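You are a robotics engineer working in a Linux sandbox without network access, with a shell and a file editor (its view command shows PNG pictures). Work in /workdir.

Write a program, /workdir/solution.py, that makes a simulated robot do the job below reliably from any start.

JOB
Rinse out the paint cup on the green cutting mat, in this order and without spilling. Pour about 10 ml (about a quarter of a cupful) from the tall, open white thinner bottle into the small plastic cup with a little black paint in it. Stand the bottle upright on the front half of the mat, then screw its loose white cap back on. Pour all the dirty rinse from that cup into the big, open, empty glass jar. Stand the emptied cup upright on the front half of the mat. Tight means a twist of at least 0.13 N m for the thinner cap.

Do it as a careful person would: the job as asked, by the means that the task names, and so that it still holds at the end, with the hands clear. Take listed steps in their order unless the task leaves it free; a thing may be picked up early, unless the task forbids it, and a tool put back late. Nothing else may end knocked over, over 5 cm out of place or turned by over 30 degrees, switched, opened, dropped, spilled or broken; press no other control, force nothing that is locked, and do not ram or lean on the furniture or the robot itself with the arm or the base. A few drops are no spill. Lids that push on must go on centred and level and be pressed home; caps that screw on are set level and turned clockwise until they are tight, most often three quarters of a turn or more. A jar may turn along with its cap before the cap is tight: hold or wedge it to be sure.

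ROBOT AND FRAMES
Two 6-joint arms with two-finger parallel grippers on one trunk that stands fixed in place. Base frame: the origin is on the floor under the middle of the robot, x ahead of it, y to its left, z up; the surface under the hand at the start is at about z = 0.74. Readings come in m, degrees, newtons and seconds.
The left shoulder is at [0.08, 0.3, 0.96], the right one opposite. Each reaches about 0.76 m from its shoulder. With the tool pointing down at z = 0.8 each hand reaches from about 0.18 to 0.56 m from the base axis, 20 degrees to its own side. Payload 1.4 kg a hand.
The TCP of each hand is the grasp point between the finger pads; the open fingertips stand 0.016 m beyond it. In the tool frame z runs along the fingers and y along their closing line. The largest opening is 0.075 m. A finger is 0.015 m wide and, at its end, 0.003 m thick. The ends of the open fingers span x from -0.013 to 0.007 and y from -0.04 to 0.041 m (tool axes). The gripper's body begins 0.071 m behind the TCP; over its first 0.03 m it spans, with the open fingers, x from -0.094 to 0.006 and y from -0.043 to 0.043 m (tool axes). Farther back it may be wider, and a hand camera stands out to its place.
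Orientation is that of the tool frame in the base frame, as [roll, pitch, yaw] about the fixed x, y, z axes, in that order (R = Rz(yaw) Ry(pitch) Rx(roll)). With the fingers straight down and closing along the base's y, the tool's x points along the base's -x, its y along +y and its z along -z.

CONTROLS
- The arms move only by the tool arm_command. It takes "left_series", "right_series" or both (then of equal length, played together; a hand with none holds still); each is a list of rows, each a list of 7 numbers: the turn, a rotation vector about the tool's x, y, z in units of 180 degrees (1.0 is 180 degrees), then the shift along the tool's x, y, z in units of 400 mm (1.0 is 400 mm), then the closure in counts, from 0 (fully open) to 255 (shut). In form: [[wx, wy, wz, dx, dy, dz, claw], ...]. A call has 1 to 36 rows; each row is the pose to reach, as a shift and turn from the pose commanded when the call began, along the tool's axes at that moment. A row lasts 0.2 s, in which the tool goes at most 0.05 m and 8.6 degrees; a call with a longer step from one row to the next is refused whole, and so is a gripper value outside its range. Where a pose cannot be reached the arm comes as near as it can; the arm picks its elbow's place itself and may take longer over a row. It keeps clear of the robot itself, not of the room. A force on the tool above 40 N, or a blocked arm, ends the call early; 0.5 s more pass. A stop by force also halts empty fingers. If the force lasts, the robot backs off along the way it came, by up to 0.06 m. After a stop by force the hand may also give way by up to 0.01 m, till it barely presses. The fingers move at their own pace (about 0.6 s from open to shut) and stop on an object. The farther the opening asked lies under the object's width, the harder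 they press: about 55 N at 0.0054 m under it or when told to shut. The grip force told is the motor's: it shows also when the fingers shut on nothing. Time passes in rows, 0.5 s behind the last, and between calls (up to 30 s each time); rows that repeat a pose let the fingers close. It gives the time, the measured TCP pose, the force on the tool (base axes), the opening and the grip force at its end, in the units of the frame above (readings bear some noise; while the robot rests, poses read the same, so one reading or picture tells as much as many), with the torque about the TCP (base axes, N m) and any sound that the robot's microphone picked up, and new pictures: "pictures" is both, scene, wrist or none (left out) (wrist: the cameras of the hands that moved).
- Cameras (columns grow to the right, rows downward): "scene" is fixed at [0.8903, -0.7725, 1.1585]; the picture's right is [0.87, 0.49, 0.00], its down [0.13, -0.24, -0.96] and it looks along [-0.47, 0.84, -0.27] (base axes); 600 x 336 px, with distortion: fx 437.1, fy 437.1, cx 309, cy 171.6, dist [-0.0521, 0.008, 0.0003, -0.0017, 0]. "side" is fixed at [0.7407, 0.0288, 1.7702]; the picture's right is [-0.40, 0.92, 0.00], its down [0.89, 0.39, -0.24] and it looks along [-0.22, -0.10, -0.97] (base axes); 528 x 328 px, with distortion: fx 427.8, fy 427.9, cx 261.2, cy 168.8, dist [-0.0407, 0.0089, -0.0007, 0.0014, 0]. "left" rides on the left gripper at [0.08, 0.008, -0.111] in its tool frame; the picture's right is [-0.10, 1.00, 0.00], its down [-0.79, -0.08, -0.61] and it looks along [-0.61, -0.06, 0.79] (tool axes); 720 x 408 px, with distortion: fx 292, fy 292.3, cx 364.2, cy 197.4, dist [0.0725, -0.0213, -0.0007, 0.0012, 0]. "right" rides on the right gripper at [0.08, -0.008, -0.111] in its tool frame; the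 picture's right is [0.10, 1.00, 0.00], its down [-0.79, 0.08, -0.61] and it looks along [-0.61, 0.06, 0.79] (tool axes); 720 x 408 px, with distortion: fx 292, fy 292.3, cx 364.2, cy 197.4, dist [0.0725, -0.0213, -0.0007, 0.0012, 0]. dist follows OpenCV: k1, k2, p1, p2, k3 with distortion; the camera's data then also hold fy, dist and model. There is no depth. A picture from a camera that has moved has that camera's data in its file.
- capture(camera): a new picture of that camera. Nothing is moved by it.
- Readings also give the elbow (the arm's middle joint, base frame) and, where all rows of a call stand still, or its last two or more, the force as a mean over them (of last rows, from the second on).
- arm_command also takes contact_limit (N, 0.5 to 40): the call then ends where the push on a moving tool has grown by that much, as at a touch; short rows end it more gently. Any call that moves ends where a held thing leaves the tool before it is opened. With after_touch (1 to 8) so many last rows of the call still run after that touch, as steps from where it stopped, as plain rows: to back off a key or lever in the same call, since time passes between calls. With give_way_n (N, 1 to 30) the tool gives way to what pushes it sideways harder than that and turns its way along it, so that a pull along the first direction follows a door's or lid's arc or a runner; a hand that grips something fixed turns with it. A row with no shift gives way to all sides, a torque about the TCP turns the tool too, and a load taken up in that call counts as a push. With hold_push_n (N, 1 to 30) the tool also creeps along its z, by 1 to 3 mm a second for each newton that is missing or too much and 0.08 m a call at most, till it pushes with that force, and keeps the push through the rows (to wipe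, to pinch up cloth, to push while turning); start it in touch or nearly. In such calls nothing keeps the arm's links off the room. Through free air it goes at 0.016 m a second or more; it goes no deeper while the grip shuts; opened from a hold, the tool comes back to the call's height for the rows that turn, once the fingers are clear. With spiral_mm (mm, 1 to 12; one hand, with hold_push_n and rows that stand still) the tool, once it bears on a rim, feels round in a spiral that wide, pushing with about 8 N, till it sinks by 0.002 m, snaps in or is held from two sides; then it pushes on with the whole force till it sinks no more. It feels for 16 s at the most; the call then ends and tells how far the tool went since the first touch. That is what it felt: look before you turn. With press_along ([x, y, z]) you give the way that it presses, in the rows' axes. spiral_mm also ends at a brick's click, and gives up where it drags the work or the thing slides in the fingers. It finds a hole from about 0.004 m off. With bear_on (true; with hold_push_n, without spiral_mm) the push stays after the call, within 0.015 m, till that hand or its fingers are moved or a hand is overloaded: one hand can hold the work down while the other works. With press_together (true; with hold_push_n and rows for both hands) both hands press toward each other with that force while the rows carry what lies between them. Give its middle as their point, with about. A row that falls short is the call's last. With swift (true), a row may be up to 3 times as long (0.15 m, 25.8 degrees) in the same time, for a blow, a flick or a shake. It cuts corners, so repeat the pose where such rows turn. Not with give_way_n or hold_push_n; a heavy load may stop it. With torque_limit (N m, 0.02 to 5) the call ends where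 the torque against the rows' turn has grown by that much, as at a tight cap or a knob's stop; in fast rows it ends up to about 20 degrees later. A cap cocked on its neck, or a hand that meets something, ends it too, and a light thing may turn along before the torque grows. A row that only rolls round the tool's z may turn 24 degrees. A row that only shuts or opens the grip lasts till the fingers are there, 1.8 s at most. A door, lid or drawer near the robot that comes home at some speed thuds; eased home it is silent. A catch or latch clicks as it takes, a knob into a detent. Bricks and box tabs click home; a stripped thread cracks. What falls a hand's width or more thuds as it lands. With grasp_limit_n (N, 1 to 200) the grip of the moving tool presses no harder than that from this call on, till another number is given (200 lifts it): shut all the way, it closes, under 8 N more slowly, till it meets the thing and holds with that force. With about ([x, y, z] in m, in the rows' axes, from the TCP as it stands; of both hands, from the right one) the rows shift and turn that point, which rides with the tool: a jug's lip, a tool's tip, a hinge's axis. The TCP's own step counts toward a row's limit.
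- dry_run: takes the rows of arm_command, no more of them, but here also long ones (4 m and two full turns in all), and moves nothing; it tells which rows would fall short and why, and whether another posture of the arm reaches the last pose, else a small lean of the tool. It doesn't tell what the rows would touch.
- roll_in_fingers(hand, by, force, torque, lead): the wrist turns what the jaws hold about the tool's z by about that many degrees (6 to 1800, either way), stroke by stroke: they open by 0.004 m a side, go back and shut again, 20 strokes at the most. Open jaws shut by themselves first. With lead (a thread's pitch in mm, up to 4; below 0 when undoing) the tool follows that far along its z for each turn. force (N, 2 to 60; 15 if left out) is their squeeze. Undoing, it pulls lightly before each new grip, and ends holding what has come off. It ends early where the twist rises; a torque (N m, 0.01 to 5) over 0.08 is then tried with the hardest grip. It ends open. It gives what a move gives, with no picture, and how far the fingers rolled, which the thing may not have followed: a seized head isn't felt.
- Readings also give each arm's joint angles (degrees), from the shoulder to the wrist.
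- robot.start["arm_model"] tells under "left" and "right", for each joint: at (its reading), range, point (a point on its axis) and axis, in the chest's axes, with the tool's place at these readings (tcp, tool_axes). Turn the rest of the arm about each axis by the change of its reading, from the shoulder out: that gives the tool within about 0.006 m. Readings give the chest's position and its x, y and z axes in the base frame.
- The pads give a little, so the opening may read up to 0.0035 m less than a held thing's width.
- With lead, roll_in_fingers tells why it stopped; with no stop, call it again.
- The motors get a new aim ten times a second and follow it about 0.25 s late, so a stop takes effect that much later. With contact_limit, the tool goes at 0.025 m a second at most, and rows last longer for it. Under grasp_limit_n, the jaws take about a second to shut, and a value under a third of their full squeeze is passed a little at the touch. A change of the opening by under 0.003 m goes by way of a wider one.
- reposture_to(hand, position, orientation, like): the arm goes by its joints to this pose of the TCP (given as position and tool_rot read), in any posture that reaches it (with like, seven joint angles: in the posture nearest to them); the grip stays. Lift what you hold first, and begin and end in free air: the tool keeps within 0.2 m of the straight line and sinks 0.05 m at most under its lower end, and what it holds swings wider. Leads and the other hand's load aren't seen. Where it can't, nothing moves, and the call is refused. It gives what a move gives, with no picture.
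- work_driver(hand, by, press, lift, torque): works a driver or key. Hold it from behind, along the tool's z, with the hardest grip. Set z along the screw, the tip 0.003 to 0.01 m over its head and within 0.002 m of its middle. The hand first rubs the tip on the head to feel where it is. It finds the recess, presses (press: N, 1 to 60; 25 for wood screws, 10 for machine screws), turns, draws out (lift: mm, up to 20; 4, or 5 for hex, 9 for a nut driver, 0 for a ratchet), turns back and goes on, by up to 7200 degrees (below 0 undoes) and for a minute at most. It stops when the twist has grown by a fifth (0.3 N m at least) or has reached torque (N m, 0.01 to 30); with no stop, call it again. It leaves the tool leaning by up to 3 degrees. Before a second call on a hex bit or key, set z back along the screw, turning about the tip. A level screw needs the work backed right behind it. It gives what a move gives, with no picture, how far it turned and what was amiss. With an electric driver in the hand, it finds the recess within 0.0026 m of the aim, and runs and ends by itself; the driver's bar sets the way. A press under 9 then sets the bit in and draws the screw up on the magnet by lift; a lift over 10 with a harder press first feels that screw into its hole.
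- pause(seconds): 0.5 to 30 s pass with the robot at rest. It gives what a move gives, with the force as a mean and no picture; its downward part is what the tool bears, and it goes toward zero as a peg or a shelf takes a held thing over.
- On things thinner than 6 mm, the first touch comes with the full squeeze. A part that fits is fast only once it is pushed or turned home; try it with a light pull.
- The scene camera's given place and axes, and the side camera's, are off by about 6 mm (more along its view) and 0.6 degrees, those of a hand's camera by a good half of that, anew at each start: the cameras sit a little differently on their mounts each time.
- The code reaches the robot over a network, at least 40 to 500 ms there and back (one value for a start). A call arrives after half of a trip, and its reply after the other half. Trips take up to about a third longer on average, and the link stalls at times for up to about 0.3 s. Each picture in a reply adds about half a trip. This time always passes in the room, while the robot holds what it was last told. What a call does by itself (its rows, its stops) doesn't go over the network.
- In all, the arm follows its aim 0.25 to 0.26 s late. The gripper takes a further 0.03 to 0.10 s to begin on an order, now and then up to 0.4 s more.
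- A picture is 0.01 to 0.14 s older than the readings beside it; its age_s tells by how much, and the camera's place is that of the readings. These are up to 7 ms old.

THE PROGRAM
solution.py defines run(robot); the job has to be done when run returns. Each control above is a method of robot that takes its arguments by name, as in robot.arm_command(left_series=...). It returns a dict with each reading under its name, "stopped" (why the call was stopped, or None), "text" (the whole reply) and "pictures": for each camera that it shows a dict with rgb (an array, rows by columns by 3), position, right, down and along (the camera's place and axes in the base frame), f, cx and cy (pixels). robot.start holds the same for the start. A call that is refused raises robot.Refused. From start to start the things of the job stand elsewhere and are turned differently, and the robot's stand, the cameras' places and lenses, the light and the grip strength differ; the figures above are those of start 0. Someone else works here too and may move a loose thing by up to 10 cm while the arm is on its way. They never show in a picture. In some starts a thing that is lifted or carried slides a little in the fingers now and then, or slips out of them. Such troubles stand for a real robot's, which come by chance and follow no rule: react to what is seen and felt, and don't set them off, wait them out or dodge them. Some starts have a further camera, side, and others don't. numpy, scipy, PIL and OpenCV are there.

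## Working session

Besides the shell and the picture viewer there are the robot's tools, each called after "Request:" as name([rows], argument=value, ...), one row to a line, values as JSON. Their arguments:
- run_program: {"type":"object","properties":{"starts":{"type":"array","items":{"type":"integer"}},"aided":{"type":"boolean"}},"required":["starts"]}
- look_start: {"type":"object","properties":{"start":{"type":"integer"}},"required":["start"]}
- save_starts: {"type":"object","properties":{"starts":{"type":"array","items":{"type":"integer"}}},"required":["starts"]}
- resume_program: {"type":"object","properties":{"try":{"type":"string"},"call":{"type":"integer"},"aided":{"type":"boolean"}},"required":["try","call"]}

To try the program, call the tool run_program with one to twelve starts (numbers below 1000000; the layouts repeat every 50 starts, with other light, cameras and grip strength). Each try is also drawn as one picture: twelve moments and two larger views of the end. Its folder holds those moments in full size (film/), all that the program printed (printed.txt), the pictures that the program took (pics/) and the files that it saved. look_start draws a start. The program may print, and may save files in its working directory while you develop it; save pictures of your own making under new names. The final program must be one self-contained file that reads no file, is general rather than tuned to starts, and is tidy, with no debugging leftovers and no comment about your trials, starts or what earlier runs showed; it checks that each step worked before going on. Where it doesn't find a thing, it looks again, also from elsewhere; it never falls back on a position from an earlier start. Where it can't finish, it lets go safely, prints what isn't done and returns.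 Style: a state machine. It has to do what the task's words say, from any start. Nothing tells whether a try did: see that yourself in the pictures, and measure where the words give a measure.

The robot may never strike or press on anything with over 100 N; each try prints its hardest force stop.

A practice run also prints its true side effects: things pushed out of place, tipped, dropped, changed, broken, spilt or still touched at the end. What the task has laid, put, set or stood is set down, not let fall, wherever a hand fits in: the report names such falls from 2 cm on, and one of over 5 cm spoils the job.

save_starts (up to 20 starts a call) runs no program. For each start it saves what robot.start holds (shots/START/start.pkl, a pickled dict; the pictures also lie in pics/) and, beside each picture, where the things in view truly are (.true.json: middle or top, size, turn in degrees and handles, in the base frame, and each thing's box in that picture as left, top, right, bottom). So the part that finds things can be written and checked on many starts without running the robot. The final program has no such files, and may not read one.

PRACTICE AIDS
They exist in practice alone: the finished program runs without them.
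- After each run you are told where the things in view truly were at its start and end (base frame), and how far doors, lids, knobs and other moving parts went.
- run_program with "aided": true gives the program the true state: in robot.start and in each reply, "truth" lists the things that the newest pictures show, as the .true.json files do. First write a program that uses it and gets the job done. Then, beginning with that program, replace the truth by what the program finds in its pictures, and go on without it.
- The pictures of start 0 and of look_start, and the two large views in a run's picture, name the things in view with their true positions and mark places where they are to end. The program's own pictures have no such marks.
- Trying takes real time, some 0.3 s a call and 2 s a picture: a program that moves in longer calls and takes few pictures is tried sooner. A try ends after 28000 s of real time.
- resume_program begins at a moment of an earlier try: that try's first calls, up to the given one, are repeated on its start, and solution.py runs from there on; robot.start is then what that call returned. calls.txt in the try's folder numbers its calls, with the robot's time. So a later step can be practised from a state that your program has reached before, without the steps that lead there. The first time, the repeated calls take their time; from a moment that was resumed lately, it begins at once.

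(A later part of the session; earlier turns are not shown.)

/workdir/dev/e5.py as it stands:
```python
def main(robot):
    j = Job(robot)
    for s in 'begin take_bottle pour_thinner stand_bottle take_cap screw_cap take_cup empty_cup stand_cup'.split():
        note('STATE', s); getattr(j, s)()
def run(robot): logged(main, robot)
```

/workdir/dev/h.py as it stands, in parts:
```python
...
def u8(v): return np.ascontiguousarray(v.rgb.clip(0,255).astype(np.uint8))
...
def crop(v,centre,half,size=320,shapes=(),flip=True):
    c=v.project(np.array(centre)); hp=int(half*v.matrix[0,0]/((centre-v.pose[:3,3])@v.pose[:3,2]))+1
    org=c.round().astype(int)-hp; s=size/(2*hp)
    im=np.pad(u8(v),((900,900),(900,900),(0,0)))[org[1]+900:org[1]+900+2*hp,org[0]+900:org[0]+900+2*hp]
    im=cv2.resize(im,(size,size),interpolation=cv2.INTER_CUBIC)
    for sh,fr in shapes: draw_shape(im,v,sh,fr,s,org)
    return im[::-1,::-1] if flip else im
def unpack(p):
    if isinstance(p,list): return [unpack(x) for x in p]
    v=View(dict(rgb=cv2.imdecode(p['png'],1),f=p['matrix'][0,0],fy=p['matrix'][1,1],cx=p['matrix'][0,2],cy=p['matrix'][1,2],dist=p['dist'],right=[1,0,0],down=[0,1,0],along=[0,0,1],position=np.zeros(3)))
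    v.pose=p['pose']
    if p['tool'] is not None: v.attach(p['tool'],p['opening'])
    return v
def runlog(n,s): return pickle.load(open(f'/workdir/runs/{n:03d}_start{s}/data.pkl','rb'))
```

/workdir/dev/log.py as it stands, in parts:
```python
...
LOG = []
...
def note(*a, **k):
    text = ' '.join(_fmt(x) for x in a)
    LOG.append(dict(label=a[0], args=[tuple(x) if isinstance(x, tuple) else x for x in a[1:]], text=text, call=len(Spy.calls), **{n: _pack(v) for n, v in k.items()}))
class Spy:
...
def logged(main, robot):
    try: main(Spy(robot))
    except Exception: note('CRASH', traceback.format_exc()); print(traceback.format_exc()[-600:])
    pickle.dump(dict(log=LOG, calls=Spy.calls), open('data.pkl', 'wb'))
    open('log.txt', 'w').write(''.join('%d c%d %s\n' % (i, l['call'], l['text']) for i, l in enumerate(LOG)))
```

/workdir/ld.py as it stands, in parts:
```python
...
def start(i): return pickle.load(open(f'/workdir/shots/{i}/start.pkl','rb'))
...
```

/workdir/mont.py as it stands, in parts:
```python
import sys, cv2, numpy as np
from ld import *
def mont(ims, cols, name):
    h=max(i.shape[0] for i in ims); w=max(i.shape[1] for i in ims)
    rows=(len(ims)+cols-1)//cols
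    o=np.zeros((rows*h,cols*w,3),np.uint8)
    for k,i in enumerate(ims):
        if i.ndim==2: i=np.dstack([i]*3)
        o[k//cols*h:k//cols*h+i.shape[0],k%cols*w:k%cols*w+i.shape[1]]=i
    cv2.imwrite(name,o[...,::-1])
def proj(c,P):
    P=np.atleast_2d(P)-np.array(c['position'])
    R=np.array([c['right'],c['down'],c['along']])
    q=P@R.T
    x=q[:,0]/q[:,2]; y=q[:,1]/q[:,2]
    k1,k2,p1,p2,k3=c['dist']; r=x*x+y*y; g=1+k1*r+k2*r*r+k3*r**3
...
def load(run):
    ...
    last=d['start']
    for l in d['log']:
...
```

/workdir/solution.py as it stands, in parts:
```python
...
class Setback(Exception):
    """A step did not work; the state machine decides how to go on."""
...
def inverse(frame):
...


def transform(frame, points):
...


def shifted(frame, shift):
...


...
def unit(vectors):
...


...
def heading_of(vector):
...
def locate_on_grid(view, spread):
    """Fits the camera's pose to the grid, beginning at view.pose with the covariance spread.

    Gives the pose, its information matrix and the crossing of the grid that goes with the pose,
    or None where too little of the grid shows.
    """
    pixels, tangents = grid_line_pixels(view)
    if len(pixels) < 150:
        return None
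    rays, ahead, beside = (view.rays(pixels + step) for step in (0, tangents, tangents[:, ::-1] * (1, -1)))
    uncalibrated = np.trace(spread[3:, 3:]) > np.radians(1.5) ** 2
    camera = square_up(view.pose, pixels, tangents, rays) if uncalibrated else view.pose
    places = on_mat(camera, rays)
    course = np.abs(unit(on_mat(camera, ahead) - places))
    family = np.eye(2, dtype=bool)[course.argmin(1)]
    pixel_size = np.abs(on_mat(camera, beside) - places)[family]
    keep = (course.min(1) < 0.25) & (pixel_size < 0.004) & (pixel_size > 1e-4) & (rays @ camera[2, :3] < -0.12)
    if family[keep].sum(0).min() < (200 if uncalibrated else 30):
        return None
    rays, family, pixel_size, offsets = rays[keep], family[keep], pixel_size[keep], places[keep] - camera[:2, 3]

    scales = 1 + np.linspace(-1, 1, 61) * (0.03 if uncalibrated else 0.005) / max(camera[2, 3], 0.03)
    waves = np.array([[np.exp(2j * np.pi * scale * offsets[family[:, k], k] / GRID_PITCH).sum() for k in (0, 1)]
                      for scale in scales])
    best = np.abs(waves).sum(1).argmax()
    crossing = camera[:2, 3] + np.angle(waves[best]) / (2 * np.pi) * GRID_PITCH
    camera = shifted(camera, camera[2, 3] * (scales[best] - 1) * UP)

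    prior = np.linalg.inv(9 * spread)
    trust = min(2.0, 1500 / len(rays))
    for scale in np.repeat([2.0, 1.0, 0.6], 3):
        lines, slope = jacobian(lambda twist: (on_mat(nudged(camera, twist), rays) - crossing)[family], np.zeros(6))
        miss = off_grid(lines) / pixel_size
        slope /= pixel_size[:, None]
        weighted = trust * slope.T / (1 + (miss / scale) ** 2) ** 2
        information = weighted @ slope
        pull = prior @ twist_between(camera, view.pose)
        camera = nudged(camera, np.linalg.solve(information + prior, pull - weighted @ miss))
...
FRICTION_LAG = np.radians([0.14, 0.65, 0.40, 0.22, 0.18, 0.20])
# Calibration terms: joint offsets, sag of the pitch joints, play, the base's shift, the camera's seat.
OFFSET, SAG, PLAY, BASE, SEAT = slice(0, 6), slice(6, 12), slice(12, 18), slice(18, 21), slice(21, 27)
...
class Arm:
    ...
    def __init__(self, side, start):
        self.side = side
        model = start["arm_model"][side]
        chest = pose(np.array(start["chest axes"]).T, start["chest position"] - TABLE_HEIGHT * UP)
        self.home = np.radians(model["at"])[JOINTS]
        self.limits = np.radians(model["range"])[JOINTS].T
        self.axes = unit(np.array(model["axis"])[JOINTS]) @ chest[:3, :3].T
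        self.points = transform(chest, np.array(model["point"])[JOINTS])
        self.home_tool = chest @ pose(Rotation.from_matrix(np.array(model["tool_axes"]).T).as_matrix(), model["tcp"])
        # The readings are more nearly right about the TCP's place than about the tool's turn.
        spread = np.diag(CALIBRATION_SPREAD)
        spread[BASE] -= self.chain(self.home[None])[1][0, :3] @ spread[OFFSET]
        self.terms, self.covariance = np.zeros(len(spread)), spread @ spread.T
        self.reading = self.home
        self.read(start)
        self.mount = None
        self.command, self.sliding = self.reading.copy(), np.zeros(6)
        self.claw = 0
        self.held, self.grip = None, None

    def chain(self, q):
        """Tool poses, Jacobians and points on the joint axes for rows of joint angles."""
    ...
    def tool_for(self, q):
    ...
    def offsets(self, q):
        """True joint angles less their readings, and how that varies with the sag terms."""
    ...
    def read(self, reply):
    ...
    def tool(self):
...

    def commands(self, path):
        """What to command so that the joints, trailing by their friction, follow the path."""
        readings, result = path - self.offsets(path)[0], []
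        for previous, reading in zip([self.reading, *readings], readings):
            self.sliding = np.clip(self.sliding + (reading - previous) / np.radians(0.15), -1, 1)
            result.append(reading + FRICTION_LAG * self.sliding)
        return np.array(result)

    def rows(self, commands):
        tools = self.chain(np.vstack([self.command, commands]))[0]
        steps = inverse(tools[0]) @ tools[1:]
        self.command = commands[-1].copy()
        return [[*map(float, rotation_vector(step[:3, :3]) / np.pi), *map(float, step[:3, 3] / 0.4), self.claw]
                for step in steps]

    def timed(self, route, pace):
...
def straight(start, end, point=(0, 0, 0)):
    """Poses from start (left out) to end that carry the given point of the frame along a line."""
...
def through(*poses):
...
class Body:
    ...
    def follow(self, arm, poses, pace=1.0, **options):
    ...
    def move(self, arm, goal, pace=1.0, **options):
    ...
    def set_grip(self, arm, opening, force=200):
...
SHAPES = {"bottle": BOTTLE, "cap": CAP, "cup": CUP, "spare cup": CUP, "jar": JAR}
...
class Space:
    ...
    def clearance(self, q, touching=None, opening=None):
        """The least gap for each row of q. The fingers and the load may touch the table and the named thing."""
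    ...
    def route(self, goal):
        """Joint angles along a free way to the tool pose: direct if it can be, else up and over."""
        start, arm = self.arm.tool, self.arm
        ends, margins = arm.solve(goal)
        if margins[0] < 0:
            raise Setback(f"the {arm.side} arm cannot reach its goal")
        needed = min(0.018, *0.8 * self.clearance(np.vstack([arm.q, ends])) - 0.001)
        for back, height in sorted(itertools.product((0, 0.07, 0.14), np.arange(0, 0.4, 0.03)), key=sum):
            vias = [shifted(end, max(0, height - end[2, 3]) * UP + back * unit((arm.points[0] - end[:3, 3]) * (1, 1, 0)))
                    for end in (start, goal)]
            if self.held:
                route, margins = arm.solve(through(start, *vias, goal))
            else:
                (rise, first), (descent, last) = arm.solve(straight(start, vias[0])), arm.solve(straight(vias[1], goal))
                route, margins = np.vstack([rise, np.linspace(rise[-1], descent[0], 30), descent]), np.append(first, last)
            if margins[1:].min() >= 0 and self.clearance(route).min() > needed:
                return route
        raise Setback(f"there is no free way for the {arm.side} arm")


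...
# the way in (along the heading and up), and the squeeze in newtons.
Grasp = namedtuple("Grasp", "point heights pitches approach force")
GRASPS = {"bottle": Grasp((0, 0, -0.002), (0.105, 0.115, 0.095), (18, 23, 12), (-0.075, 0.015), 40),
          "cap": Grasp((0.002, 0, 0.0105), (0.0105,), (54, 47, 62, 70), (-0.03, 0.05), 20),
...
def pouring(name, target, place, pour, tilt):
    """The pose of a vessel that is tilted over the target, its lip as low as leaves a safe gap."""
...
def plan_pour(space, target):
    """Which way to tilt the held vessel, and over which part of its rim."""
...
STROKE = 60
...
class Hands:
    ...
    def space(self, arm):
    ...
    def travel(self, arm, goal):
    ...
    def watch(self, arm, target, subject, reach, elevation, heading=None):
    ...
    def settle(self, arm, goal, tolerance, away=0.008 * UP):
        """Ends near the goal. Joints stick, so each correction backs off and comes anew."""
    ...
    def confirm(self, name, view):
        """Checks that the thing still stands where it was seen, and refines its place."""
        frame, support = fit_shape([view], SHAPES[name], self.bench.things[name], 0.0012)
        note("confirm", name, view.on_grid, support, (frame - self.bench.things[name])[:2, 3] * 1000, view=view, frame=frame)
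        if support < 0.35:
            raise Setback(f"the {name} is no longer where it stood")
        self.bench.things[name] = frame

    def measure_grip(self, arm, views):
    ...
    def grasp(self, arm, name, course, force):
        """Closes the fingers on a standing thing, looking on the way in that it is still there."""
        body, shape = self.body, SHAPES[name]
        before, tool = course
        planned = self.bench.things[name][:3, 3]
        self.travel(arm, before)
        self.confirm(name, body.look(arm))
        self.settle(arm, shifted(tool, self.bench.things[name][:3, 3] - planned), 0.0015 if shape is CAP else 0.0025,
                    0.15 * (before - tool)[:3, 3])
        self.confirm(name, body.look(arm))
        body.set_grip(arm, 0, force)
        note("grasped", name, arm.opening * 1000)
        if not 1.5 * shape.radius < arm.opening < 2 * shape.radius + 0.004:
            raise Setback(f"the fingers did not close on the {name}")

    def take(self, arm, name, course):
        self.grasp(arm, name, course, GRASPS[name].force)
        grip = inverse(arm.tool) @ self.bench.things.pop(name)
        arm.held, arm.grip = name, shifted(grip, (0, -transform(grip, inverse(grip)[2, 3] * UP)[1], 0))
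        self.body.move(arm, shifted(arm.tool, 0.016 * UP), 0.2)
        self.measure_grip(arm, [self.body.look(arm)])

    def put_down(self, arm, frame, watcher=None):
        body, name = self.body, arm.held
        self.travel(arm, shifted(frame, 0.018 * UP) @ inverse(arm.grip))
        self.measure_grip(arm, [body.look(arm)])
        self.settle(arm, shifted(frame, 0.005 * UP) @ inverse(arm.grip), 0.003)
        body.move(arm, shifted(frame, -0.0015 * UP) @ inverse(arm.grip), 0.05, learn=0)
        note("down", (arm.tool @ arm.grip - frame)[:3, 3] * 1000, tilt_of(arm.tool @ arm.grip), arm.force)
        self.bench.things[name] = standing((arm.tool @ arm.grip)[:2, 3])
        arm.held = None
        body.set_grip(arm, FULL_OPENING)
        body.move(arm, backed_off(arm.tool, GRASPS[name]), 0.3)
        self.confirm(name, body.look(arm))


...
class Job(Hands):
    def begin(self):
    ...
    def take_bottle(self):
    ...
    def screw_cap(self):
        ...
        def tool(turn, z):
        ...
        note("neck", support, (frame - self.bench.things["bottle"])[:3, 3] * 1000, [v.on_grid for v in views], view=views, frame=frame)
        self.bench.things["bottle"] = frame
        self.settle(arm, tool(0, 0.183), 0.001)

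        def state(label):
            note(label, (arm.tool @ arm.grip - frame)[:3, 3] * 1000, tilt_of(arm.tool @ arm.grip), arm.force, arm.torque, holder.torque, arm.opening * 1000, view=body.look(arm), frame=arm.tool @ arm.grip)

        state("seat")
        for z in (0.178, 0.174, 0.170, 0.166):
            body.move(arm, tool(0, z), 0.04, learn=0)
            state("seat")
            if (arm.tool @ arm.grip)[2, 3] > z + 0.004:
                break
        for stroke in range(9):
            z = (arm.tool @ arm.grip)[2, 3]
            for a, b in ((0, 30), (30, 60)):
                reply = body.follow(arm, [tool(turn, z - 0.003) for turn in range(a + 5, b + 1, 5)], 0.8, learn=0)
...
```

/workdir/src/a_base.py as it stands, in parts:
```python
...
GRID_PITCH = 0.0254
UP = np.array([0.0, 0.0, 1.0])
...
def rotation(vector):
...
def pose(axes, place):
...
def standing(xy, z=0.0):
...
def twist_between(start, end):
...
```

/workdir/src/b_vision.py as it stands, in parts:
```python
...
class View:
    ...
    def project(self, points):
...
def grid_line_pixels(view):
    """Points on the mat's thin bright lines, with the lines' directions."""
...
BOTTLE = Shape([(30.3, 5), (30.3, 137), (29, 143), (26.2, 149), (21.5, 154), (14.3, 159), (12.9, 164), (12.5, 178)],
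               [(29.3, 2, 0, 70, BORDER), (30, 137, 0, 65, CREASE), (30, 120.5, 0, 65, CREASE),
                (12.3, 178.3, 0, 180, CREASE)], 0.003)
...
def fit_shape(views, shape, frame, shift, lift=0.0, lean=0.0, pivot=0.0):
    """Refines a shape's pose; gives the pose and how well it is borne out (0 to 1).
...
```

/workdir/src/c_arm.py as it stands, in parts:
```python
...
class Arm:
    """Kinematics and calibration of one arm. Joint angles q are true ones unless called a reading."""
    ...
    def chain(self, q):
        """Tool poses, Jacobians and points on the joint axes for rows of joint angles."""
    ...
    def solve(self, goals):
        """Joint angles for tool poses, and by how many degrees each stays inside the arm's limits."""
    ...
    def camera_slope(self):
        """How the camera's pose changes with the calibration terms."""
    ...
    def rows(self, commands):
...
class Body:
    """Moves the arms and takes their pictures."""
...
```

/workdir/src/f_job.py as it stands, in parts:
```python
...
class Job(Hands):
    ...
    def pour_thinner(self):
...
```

View /workdir/v/a.png

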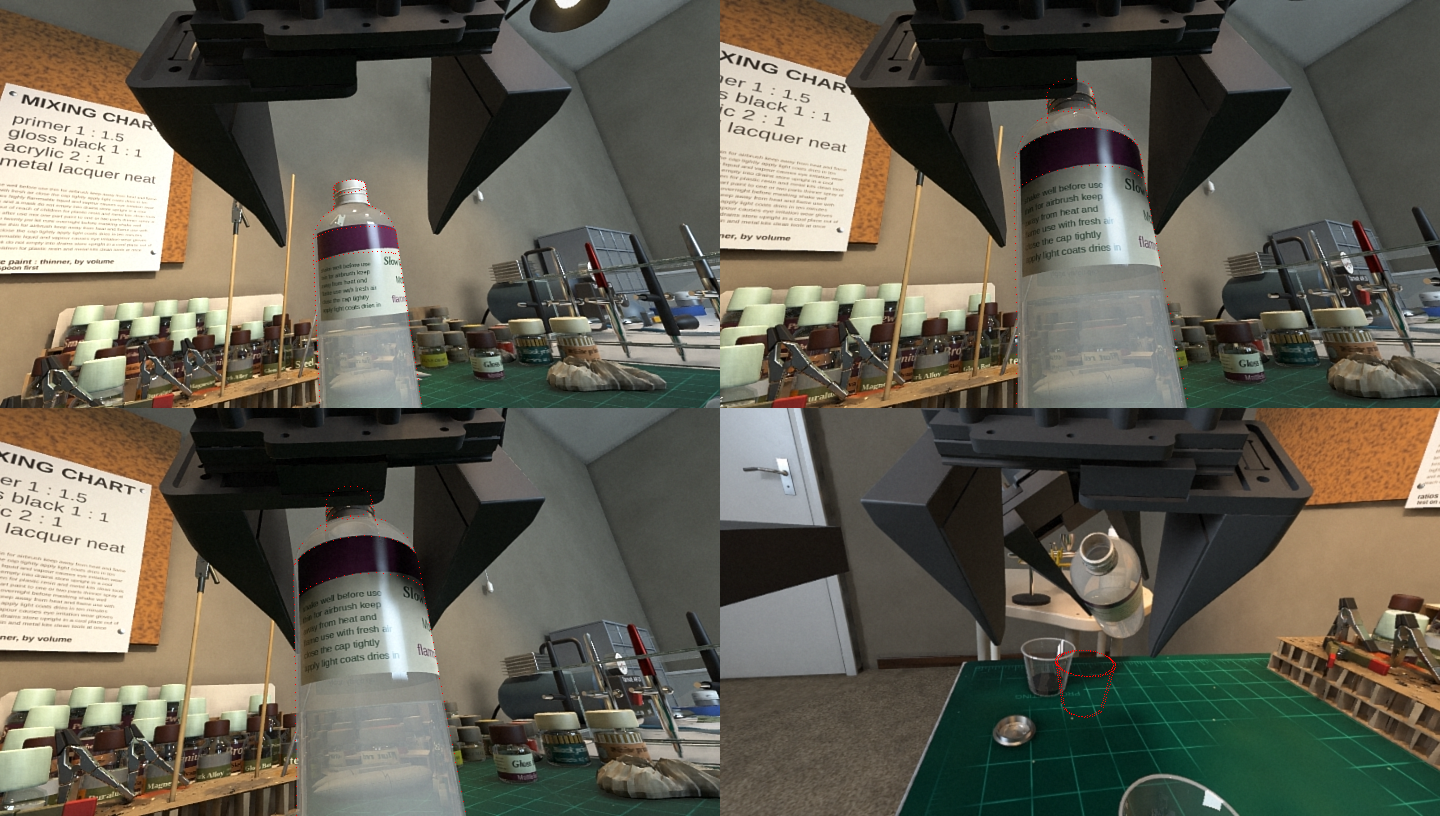

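```bash
cd /workdir/dev && ls ../runs/008_start8/pics | grep png | tr '\n' ' '; cat ../runs/008_start8/pics/005_left.json | head -c 600; echo; cat >> h.py <<'EOF'
class Replay:
    class Refused(Exception): pass
    def __init__(s,n,st):
        s.dir=f'/workdir/runs/{n:03d}_start{st}'; d=runlog(n,st); s.calls=d['calls']; s.k=0
        s.start=d.get('start') or pickle.load(open(f'/workdir/runs/007_start{st}/data.pkl','rb'))['start']
        s.groups=sorted({f.split('/')[-1][:3] for f in glob.glob(s.dir+'/pics/*.png')})
        if 'pictures' not in s.start: s.start['pictures']=s.pics()
        else: s.groups.pop(0)
    def pics(s):
        g=s.groups.pop(0)
        return {f.split('_')[-1][:-4]:dict(json.load(open(f[:-3]+'json')),rgb=cv2.imread(f)[...,::-1]) for f in glob.glob(f'{s.dir}/pics/{g}_*.png')}
    def __getattr__(s,n):
        def f(**k):
            if s.k>=len(s.calls): raise EOFError
            m,kk,r=s.calls[s.k]; s.k+=1; assert m==n,(m,n,s.k)
            return dict(r,pictures=s.pics() if n=='capture' or 'pictures' in kk else {})
        return f
def module_of(n,st):
    import types; m=types.ModuleType('sol'); exec(compile(open(f'/workdir/runs/{n:03d}_start{st}/solution.py').read(),'sol','exec'),m.__dict__); return m
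EOF
python - <<'EOF'
from h import *
M=module_of(8,8); j=M.Job(Replay(8,8)); j.begin(); j.take_bottle(); a=j.body.left; sp=j.space(a)
pour=M.plan_pour(sp,'cup'); print(pour); place=j.bench.things['cup'][:3,3]; goal=M.pouring('bottle','cup',place,pour.value,0)@inverse(a.grip)
r=sp.route(goal); print((sp.clearance(r)*1000).round()); print(np.array([(a.tool_for(q)@a.grip)[:3,3] for q in r]).round(3).T)
j.travel(a,goal); print((a.tool@a.grip)[:3,3])
EOF
```

```text
000_left.png 000_right.png 000_scene.png 000_side.png 001_left.png 001_right.png 002_left.png 002_right.png 007_left.png 011_left.png 015_left.png 020_right.png 
Choice(merit=np.float64(0.023140774588860387), value=Pour(heading=240, spin=74.88679103817478))
[ 6. 10. 14. 17. 21. 25. 28. 16.  0.  1.  5.  8. 12. 12.]
[[0.577 0.569 0.561 0.552 0.544 0.536 0.527 0.519 0.511 0.502 0.494 0.486 0.477 0.477]
 [0.002 0.014 0.026 0.037 0.049 0.061 0.072 0.084 0.095 0.107 0.118 0.13  0.141 0.141]
 [0.007 0.011 0.014 0.018 0.022 0.025 0.029 0.032 0.036 0.039 0.043 0.046 0.05  0.05 ]]
[0.47322916 0.14411366 0.04375714]cat: ../runs/008_start8/pics/005_left.json: No such file or directory
```

```bash
cd /workdir/dev && python - <<'EOF'
from h import *
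M=module_of(8,8); j=M.Job(Replay(8,8))
op=M.Body.play
def play(s,paths,learn=0.5,rest=0,**o):
    q0={a:a.q for a in paths}; r=op(s,paths,learn,rest,**o)
    for a,p in paths.items(): print(a.side[0],len(p),'move',np.degrees(p[-1]-q0[a]).round(1),'err',np.degrees(a.q-p[-1]).round(2),a.sliding.round(0),((a.tool-a.tool_for(p[-1]))[:3,3]*1000).round(1),a.force)
    return r
M.Body.play=play
try: j.begin(); j.take_bottle(); j.pour_thinner()
except Exception as e: print(e)
d=runlog(8,8)
for k in (3,6):
    v=unpack(d['log'][k]['view']); f0=standing((.5867,-.0025))
    for lift,lean in ((0,0),(.002,0),(.002,.5)):
        f,s=fit_shape([v],BOTTLE,f0,.0012,lift,lean,.1); print(k,round(s,2),(twist_between(f0,f)*([1000]*3+[57.3]*3)).round(1))
EOF
```

```text
l 11 move [ 48.7 -13.2  -3.6   3.7  14.7  47. ] err [-0.2   0.05 -0.05  0.05 -0.32  0.07] [ 1. -1. -1.  1.  1.  1.] [ 0.2  0.1 -0.1] [ 0.3  0.8 -1.8]
r 7 move [ 21.5 -36.2  20.3  -2.    6.6  20.7] err [-0.23 -0.49  0.3  -0.   -0.27 -0.  ] [ 1. -1.  1. -1.  1.  1.] [-1.2 -0.8  0.6] [ 2.8 -0.8  0.9]
l 9 move [-12.5   1.7  -4.6   0.7 -15.1 -51. ] err [ 0.3   0.31 -0.16  0.28  0.34  0.29] [-1.  1. -1.  1. -1. -1.] [-1.  -0.7 -1.2] [-3.7  1.4 -2.2]
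r 9 move [-13.1  11.7 -13.8   7.2 -14.7 -51.3] err [ 0.12  0.52 -0.09  0.01  0.4  -0.05] [-1.  1. -1.  1. -1. -1.] [ 0.7 -0.5 -2.1] [-4.   0.3 -2.3]
r 14 move [-39.3 -14.5  11.9  -1.2   6.9  28.9] err [ 0.26 -0.27 -0.13 -0.02  0.08  0.17] [-1. -1.  1. -1.  1.  1.] [0.9 0.6 1.6] [ 4.9 -1.1  2.4]
l 13 move [  -6.6   17.7   36.1 -109.     0.7    2.6] err [-0.04 -0.16 -0.2   0.81 -0.07  0.01] [-1.  1.  1. -1.  1.  1.] [-0.2  0.3 -0.3] [ 1.  -1.6  1.3]
l 12 move [  0.1  14.8 -22.8   7.4   0.    0.5] err [ 0.12 -0.16  0.07 -0.53  0.14 -0.09] [-0.  1. -1.  1.  1.  1.] [ 0.5 -1.2  3.2] [-3.9  2.5  1.5]
l 10 move [-0.1  0.2 -0.1  0.5 -0.1  0.1] err [-0.04  0.03 -0.11 -0.13 -0.14  0.01] [-1.  1. -1.  1.  0.  1.] [ 0.7 -0.3  1. ] [-5.5  2.7  2.4]
l 5 move [-0.  -2.3 -0.2  2.5  0.   0. ] err [-0.09  1.01  0.08  0.85 -0.07  0.  ] [-1. -1. -1.  1.  0.  1.] [ -3.    2.6 -14.2] [ 1.6 -0.6 -5.1]
l 19 move [-26.1 -19.8  14.2  32.8 -63.7 -43.9] err [ 0.02  0.22  0.63 -0.2   0.99  0.56] [-1. -1. -1.  1. -1. -1.] [-1.8  1.6 -6.3] [ 3.8 -0.9 -5.4]
l 19 move [ 11.6  -1.5   8.5  -5.1  49.7 -37.4] err [-0.32  0.17  0.3   1.49 -1.21  0.77] [ 1.  1.  1. -1.  1. -1.] [-7.9  0.8 -7.3] [0.6 0.7 0.1]
r 21 move [ 70.1  54.9 -30.2 -39.  -20.1 -30.8] err [ 0.01 -0.47  0.52 -0.3   0.07  0.29] [ 1.  1. -1. -1. -1. -1.] [-0.7 -0.4  1.6] [-3.  -2.4 -0.2]
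the cup is no longer where it stood
3 0.42 [-2.8  0.6  0.   0.   0.   0. ]
3 0.52 [-1.5 -0.4  1.8  0.   0.   0. ]
3 0.55 [-2.2  0.7  1.6  0.6  0.3  0. ]
6 0.29 [-0.3 -2.8  0.   0.   0.   0. ]
6 0.47 [ 0.1 -3.2  4.5  0.   0.   0. ]
6 0.54 [ 0.7 -2.7  4.3  0.4 -0.3 -0. ]
```

```bash
cd /workdir/dev && rm -f ../v/a.png; python - <<'EOF'
from h import *
M=module_of(8,8); j=M.Job(Replay(8,8))
ol=M.Body.look
def look(s,a,p=None):
    t=a.tool; v=ol(s,a,p); sl=a.camera_slope(); print(a.side[0],v.on_grid,(twist_between(t,a.tool)*([1000]*3+[57.3]*3)).round(1),(np.sqrt(np.diag(sl@a.covariance@sl.T))*([1000]*3+[57.3]*3)).round(2)); return v
M.Body.look=look
try: j.begin(); j.take_bottle(); j.pour_thinner()
except Exception as e: print(e)
d=runlog(8,8); ims=[]; f0=standing((.5867,-.0025))
for k in (3,6):
    v=unpack(d['log'][k]['view']); ims.append(crop(v,f0[:3,3]+UP*.125,.06,680,[(BOTTLE,f0)]))
mont(ims,2,'../v/a.png')
EOF
```

```text
l True [-3.6 -5.3  0.8 -1.9 -1.   1.1] [0.29 0.34 0.31 0.04 0.05 0.03]
l True [-0.4 -0.6  0.8 -0.1 -0.1 -0.1] [0.29 0.28 0.3  0.04 0.05 0.03]
r True [-1.1 -3.3 -1.1 -0.3  1.3 -1.2] [0.29 0.34 0.31 0.04 0.05 0.03]
r True [-0.1  0.9  0.8 -0.3 -0.   0.1] [0.28 0.3  0.34 0.04 0.05 0.03]
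l True [-6.   3.1  1.7  0.5 -0.1 -0. ] [0.68 0.56 0.58 0.07 0.06 0.07]
l True [-0.1  0.9 -1.3  0.1  0.1  0.1] [0.58 0.52 0.54 0.07 0.08 0.08]
l True [-0.7 -0.2 -1.2  0.1  0.2 -0.1] [0.49 0.4  0.4  0.05 0.06 0.08]
r True [ 2.1 -3.9 -6.5 -0.6  0.  -0.2] [0.18 0.16 0.17 0.04 0.03 0.03]
the cup is no longer where it stood
```

View /workdir/v/a.png

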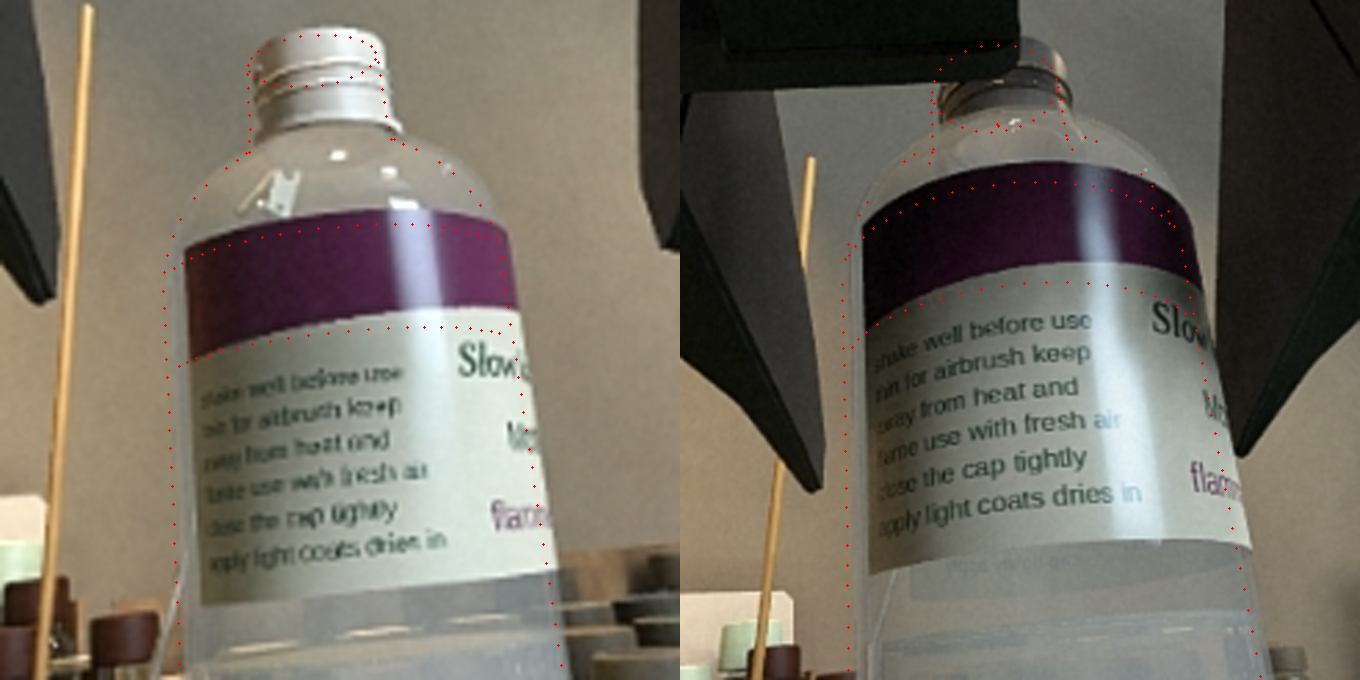

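```bash
cd /workdir/dev && cat > s1.py <<'EOF'
from h import *
def series(n,st):
    R=Replay(n,st); out=[]
    for side in ('left','right'):
        a=Arm(side,R.start); cmd=a.tool_for(a.reading); rows=[]
        for name,k,r in R.calls:
            if side+'_series' in k and not r['stopped']:
                row=np.array(k[side+'_series'][-1]); cmd=cmd@pose(rotation(row[:3]*np.pi),row[3:6]*.4); a.read(r)
                lim=a.limits.copy(); a.limits=lim+[[-.1],[.1]]; q=a.solve(cmd)[0][0]; a.limits=lim; J=a.chain(a.reading[None])[1][0]
                rows.append((q-a.reading,J.T@np.r_[a.force,a.torque]))
        out.append(np.array(rows))
    return out
if __name__=='__main__':
  for x in series(int(sys.argv[1]),int(sys.argv[2])):
    e,t=x[:,0],x[:,1]
    for j in range(6):
        p=np.polyfit(e[:,j],t[:,j],1); print(j+1,p.round(2),np.corrcoef(e[:,j],t[:,j])[0,1].round(2),(t[:,j]-np.polyval(p,e[:,j])).std().round(3),t[:,j].std().round(2),end=' | ')
    print()
  x=series(int(sys.argv[1]),int(sys.argv[2]))[0]; print(np.c_[np.degrees(x[:12,0]),x[:12,1]].round(2))
EOF
python s1.py 8 8
```

```text
1 [-36.45  -0.08] -0.56 0.225 0.27 | 2 [-71.62   0.3 ] -0.94 0.398 1.16 | 3 [-68.93   0.11] -0.64 0.532 0.69 | 4 [8.05 0.24] 0.31 0.381 0.4 | 5 [-20.44   0.06] -0.75 0.181 0.28 | 6 [-5.91 -0.02] -0.5 0.079 0.09 | 
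1 [-60.34   0.11] -0.92 0.122 0.31 | 2 [38.59  0.03] 0.93 0.15 0.41 | 3 [-128.08   -0.41] -0.93 0.494 1.38 | 4 [261.44   0.1 ] 0.91 0.388 0.95 | 5 [21.48 -0.01] 0.69 0.138 0.19 | 6 [-20.32   0.06] -0.92 0.034 0.09 | 
[[ 0.34 -0.7  -0.35  0.17  0.5   0.13 -0.23  0.57  0.56  0.1   0.06 -0.06]
 [-0.34  0.3  -0.25 -0.06 -0.36 -0.52  0.3   0.64  1.45  0.96 -0.17  0.13]
 [-0.16  0.76  0.5  -1.1   0.09  0.14  0.46 -0.77 -0.95 -0.42 -0.11  0.01]
 [-0.14  0.75 -0.56  0.39 -0.06  0.25 -0.1  -0.45  0.67  0.18 -0.   -0.03]
 [-0.18  0.67 -0.42  0.37 -0.05  0.2   0.21 -0.85  0.7   0.13 -0.03 -0.04]
 [-0.14  0.67 -0.44  0.47  0.06  0.2  -0.21 -0.38  0.58  0.2   0.11 -0.03]
 [-0.1  -1.62 -0.57 -0.52 -0.03  0.21 -0.2   2.73  1.45  0.74  0.08  0.  ]
 [-0.26 -1.29 -0.92 -0.66 -1.45 -0.13 -0.24  1.91  0.36 -0.18  0.82 -0.21]
 [ 0.38 -0.12 -0.07 -2.41  0.75 -1.14 -0.35  0.01 -0.08  0.01 -0.03  0.09]]
```

```bash
cd /workdir/dev && rm -f ../v/a.png; python - <<'EOF'
from h import *
d=runlog(8,8); ims=[]; f0=standing((.5867,-.0025))
M=module_of(8,8); j=M.Job(Replay(8,8)); j.begin(); o=j.body.origin
for k in (3,6):
    v=unpack(d['log'][k]['view']); im=cv2.resize(u8(v)[:80,:440],None,fx=3,fy=4,interpolation=cv2.INTER_CUBIC)
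    g=np.array([(o[0]+GRID_PITCH*a,o[1]+GRID_PITCH*b,0) for a in range(-40,40) for b in range(-40,40)]); g=g[(g[:,0]>.5)&(g[:,0]<.8)&(g[:,1]>-.38)&(g[:,1]<.2)]
    for x,y in (v.project(g)+.5)*(3,4): cv2.circle(im,(int(x),int(y)),1,(255,0,0),-1)
    px,_=grid_line_pixels(v)
    for x,y in (px+.5)*(3,4): cv2.circle(im,(int(x),int(y)),0,(255,255,0),-1)
    ims.append(im[::-1,::-1]); print(len(px))
mont(ims,1,'../v/a.png')
EOF
```

```text
559
260
```

View /workdir/v/a.png

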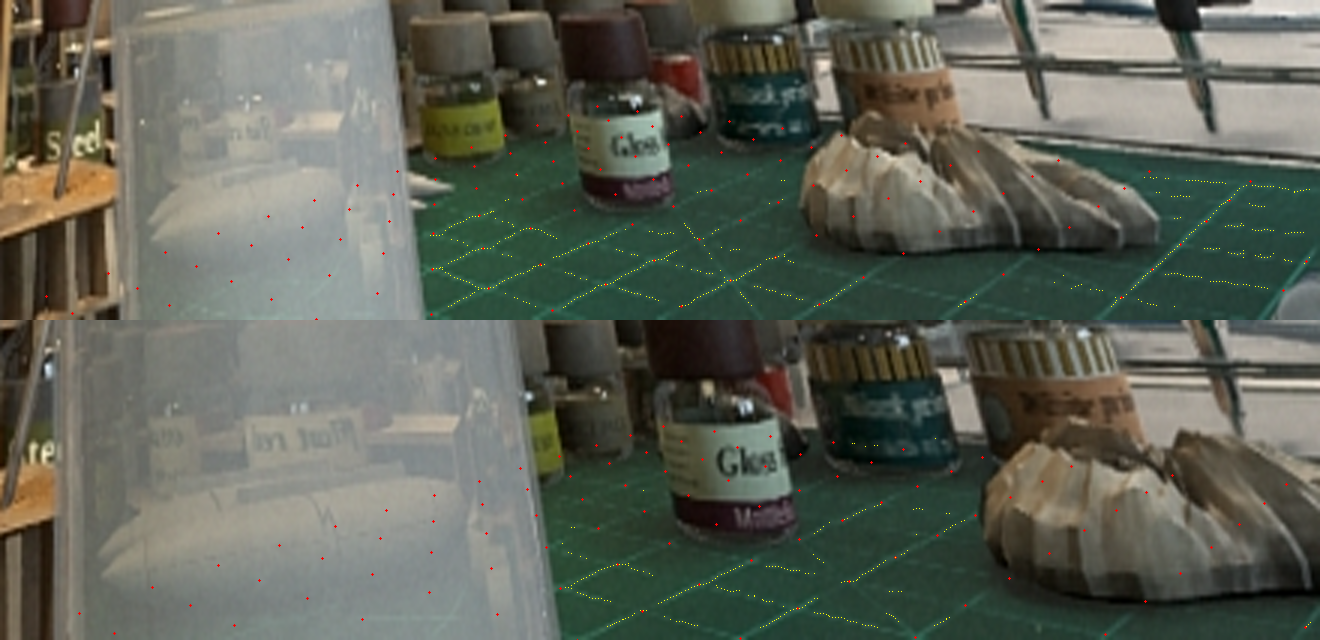

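```bash
cd /workdir && cat > dev/ed.py <<'EOF'
def edit(f,*pairs):
    p='/workdir/'+f if '/' in f else __import__('glob').glob(f'/workdir/src/{f}_*.py')[0]; s=open(p).read()
    for pr in pairs:
        if len(pr)==2:
            assert pr[0] in s,('missing',pr[0][:60]); s=s.replace(*pr)
        else:
            i=s.index(pr[0]); j=s.index(pr[1],i+1) if pr[1] else len(s); s=s[:i]+pr[2]+s[j:]
    open(p,'w').write(s)
EOF
cd dev; python - <<'EOF'
from ed import edit
edit('b',("    if len(pixels) < 150:","    if len(pixels) < 600:"),("trust = min(2.0, 1500 / len(rays))","trust = min(0.7, 1500 / len(rays))"),("(200 if uncalibrated else 30)","(200 if uncalibrated else 100)"),("(0.03 if uncalibrated else 0.005)","(0.03 if uncalibrated else 0.008)"))
edit('c',("# Calibration terms:","STIFFNESS = np.array([75, 75, 75, 17, 10, 8])  # N m a radian\n# Calibration terms:"),
("        self.held, self.grip = None, None\n","        self.held, self.grip = None, None\n        self.lift, self.lift_point = 0.0, np.zeros(3)\n"),
('''    def commands(self, path):''','''    def rows(''','''    def commands(self, path):
        """What to command so that the soft joints follow the path despite their friction.

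        The tool then also pulls upward with self.lift newtons at self.lift_point.
        """
        tools, slopes, _ = self.chain(path)
        wrenches = np.column_stack([np.tile(UP, (len(path), 1)), np.cross(tools[:, :3, :3] @ self.lift_point, UP)])
        strain = self.lift * np.einsum("nij,ni->nj", slopes, wrenches) / STIFFNESS
        readings, result = path - self.offsets(path)[0], []
        for previous, reading in zip([self.reading, *readings], readings):
            self.sliding = np.clip(self.sliding + (reading - previous) / np.radians(0.15), -1, 1)
            result.append(reading + FRICTION_LAG * self.sliding)
        return result + strain

'''))
edit('e',('''        needed = min(0.018, *0.8''','''        raise Setback(f"there is no free way''','''        first_gap, last_gap = self.clearance(np.vstack([arm.q, ends]))
        for back, height in sorted(itertools.product((0, 0.07, 0.14), np.arange(0, 0.4, 0.02)), key=sum):
            vias = [shifted(end, max(0, height - end[2, 3]) * UP + back * unit((arm.points[0] - end[:3, 3]) * (1, 1, 0)))
                    for end in (start, goal)]
            if self.held:
                route, margins = arm.solve(through(start, *vias, goal))
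            else:
                (rise, first), (descent, last) = arm.solve(straight(start, vias[0])), arm.solve(straight(vias[1], goal))
                route, margins = np.vstack([rise, np.linspace(rise[-1], descent[0], 30), descent]), np.append(first, last)
            # Near a tight end the way may be as tight, but it has to open up from there.
            places = arm.chain(route)[0][:, :3, 3] + arm.terms[BASE]
            needed = np.minimum(first_gap + 0.2 * np.linalg.norm(places - start[:3, 3], axis=1),
                                last_gap + 0.2 * np.linalg.norm(places - goal[:3, 3], axis=1)) - 0.006
            if margins[1:].min() >= 0 and np.all(self.clearance(route) > np.minimum(needed, 0.018)):
                return route
'''),
('''Grasp = namedtuple("Grasp", "point heights pitches approach force")''','''Grasp = namedtuple("Grasp", "point heights pitches approach force")
WEIGHTS = {"bottle": 2.0, "cap": 0.0, "cup": 0.15}'''))
edit('f',("        arm.held, arm.grip = name,","        arm.lift, arm.lift_point = WEIGHTS[name], transform(grip, SHAPES[name].height / 4 * UP)\n        arm.held, arm.grip = name,"),
("        body.move(arm, shifted(frame, -0.0015 * UP) @ inverse(arm.grip), 0.05, learn=0)\n","""        for arm.lift in (arm.lift, 0):
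            body.move(arm, shifted(frame, -0.003 * UP) @ inverse(arm.grip), 0.05, learn=0)
"""),
("self.bench.things[name], 0.0012)","self.bench.things[name], 0.0012, 0.0012)"),("(frame - self.bench.things[name])[:2, 3]","(frame - self.bench.things[name])[:3, 3]"),
("        self.bench.things[name] = frame\n","        self.bench.things[name] = standing(frame[:2, 3])\n"),
("        self.travel(arm, before)\n","""        if shape is BOTTLE:
            self.confirm(name, self.watch(arm, planned + 0.05 * UP, name, 0.26, 25, heading_of(tool[:3, 2])))
        self.travel(arm, before)
"""),
('''        for z in (0.178, 0.174''','''        arm.held = None
        body.move(arm, shifted(arm.tool, 0.04''','''        for z, arm.lift in ((0.178, 0), (0.174, 0), (0.170, 0), (0.168, -3)):
            body.move(arm, tool(0, z), 0.04, learn=0)
            state("seat")
        for stroke in range(9):
            z = (arm.tool @ arm.grip)[2, 3]
            arm.lift = -3
            for a, b in ((0, 30), (30, 60)):
                reply = body.follow(arm, [tool(turn, z - 0.001) for turn in range(a + 5, b + 1, 5)], 0.8, learn=0)
                note("half", arm.torque, holder.torque, [reply[k] for k in reply if 'sound' in k or 'heard' in k])
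            state("stroke")
            z = (arm.tool @ arm.grip)[2, 3]
            arm.lift = 0
            body.move(arm, tool(STROKE, z), 0.2, learn=0)
            body.set_grip(arm, 0.045)
            body.follow(arm, [tool(turn, z) for turn in range(STROKE - 5, -1, -5)], 1)
            self.settle(arm, tool(0, z), 0.002)
            if stroke < 8:
                body.set_grip(arm, 0, 20)
'''))
edit('dev/log.py',("dict(log=LOG, calls=Spy.calls)","dict(log=LOG, calls=Spy.calls, start={a: b for a, b in robot.start.items() if a != 'pictures'})"))
EOF
cd ..; cat src/[a-f]_*.py dev/log.py dev/e5.py > solution.py; python -c "import solution"
```

```text
(no output)
```

Request:
run_program(starts=[8])

```text
start 8: the program ran to its end; ended at 31 s after 14 calls; force stops 0; side effects: none; picture: runs/009_start8/film.png
truly, at the start (base frame, m): thinner bottle middle [0.586, -0.002, 0.831], turned -54.0 degrees; paint cup middle [0.468, 0.126, 0.761], turned 71.0 degrees; green cutting mat top [0.49, -0.1, 0.742], turned -90.0 degrees; waste jar middle [0.407, -0.123, 0.788], turned -91.0 degrees; spare airbrush middle [0.498, -0.418, 0.82], turned 162.0 degrees; spare airbrush middle [0.466, 0.452, 0.829], turned -68.0 degrees; spare airbrush holder middle [0.467, 0.438, 0.793], turned -90.0 degrees; spare airbrush middle [0.545, -0.418, 0.82], turned 162.0 degrees; bottle cap middle [0.572, 0.414, 0.868], turned -90.0 degrees; pipette middle [0.485, -0.143, 0.746], turned 88.0 degrees; cotton wad middle [0.575, -0.256, 0.75]; water bottle middle [0.572, 0.414, 0.807], turned -90.0 degrees; spare airbrush middle [0.596, -0.418, 0.82], turned 162.0 degrees; airbrush cup lid middle [0.414, 0.098, 0.745], turned -90.0 degrees; paint cap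 middle [0.627, -0.361, 0.788], turned -142.0 degrees; bottle cap middle [0.6, 0.465, 0.908], turned -82.0 degrees
truly, at the end (base frame, m): thinner bottle middle [0.592, -0.009, 0.831], turned -56.0 degrees; paint cup middle [0.468, 0.126, 0.761], turned 71.0 degrees; green cutting mat top [0.49, -0.1, 0.742], turned -90.0 degrees; waste jar middle [0.407, -0.123, 0.788], turned -91.0 degrees; beige stick's clip lever middle [0.704, 0.052, 0.936], turned to -0.0 degrees (shut 0.0, open 20.0); clip stick middle [0.704, 0.059, 0.852], turned -90.0 degrees; silver stick's clip lever middle [0.711, -0.063, 0.944], turned to -0.0 degrees (shut 0.0, open 20.0); clip stick middle [0.711, -0.035, 0.855], turned -90.0 degrees; bamboo skewer middle [0.724, 0.0, 0.871], turned -90.0 degrees; thinner cup middle [0.476, -0.005, 0.761], turned -130.0 degrees; red clamp lever middle [0.69, 0.13, 0.783], turned to -0.0 degrees (shut 0.0, open 40.0); thinner cap middle [0.54, -0.09, 0.75], turned -90.0 degrees; grey clamp lever middle [0.731, 0.1, 0.8], turned to -0.0 degrees (shut 0.0, open 40.0); spring clamp middle [0.704, 0.121, 0.783], turned 152.0 degrees; grey clamp lever middle [0.742, 0.071, 0.8], turned to -0.0 degrees (shut 0.0, open 40.0); cutting mat middle [0.587, -0.087, 0.741], turned -90.0 degrees
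truly, parts that move: pipette bulb slides from 0 (shut) to 5 (open) mm: -0 at the start, -0 to -0 on the way, -0 at the end; beige stick's clip lever turns from 0 (shut) to 20 (open) degrees: -0 at the start, -0 to -0 on the way, -0 at the end; red clamp lever turns from 0 (shut) to 40 (open) degrees: -0 at the start, -0 to -0 on the way, -0 at the end; silver stick's clip lever turns from 0 (shut) to 20 (open) degrees: -0 at the start, -0 to -0 on the way, -0 at the end; grey clamp lever turns from 0 (shut) to 40 (open) degrees: -0 at the start, -0 to -0 on the way, -0 at the end; grey clamp lever turns from 0 (shut) to 40 (open) degrees: -0 at the start, -0 to -0 on the way, -0 at the end; grey clamp lever turns from 0 (shut) to 40 (open) degrees: -0 at the start, -0 to -0 on the way, -0 at the end
cup", place, pour, 0) @ inverse(arm.grip))
    ~~~~~~~~~~~^^^^^^^^^^^^^^^^^^^^^^^^^^^^^^^^^^^^^^^^^^^^^^^^^^^^^^^^^^^^^^^^^^^
  File "solution.py", line 1222, in travel
    self.body.play({arm: arm.timed(self.space(arm).route(goal), 0.5 if arm.held else 1.0)})
    ~~~~~~~~~~~~~~^^^^^^^^^^^^^^^^^^^^^^^^^^^^^^^^^^^^^^^^^^^^^^^^^^^^^^^^^^^^^^^^^^^^^^^^^
  File "solution.py", line 730, in play
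    raise Setback(f"a move was stopped ({reply['stopped']})")
<run_path>.Setback: a move was stopped (stopped in row 10 (left hand): the held thing left the tool; the commanded pose is now the measured one)
```

```bash
cd /workdir && cut -c1-170 runs/009_start8/log.txt | head -120
```

```text
0 c0 STATE begin
1 c2 things bottle [586.7 -2.4] cap [540.1 -90.5] cup [468.3 125.8] spare cup [476.7 -4.8] jar [407.3 -123.1]
2 c2 STATE take_bottle
3 c5 confirm bottle True 0.70 [-0.56 0.21 0.64]
4 c7 confirm bottle False 0.52 [1.1 -0.3 0.5]
5 c8 settle [0.4 -0.2 3.0] [-0.43 -0.65 0.12]
6 c9 settle [0.52 -0.12 0.63] [0.11 -0.01 -0.00]
7 c10 confirm bottle False 0.51 [1.6 -3.2 3.8]
8 c11 grasped bottle 58.70
9 c13 grip bottle 0.57 [-0.7 -0.9 -3.8 0.0 0.0 -0.1]
10 c13 STATE pour_thinner
11 c14 CRASH Traceback (most recent call last):
  File "solution.py", line 1473, in logged
    try: main(Spy(robot))
         ~~~~^^^^^^^^^^^^
  File "solution.py", line 1480, in main
    note('STATE', s); getattr(j, s)()
                      ~~~~~~~~~~~~~^^
  File "solution.py", line 1344, in pour_thinner
    self.travel(arm, pouring("bottle", "cup", place, pour, 0) @ inverse(arm.grip))
    ~~~~~~~~~~~^^^^^^^^^^^^^^^^^^^^^^^^^^^^^^^^^^^^^^^^^^^^^^^^^^^^^^^^^^^^^^^^^^^
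  File "solution.py", line 1222, in travel
    self.body.play({arm: arm.timed(self.space(arm).route(goal), 0.5 if arm.held else 1.0)})
    ~~~~~~~~~~~~~~^^^^^^^^^^^^^^^^^^^^^^^^^^^^^^^^^^^^^^^^^^^^^^^^^^^^^^^^^^^^^^^^^^^^^^^^^
  File "solution.py", line 730, in play
    raise Setback(f"a move was stopped ({reply['stopped']})")
<run_path>.Setback: a move was stopped (stopped in row 10 (left hand): the held thing left the tool; the commanded pose is now the measured one)
```

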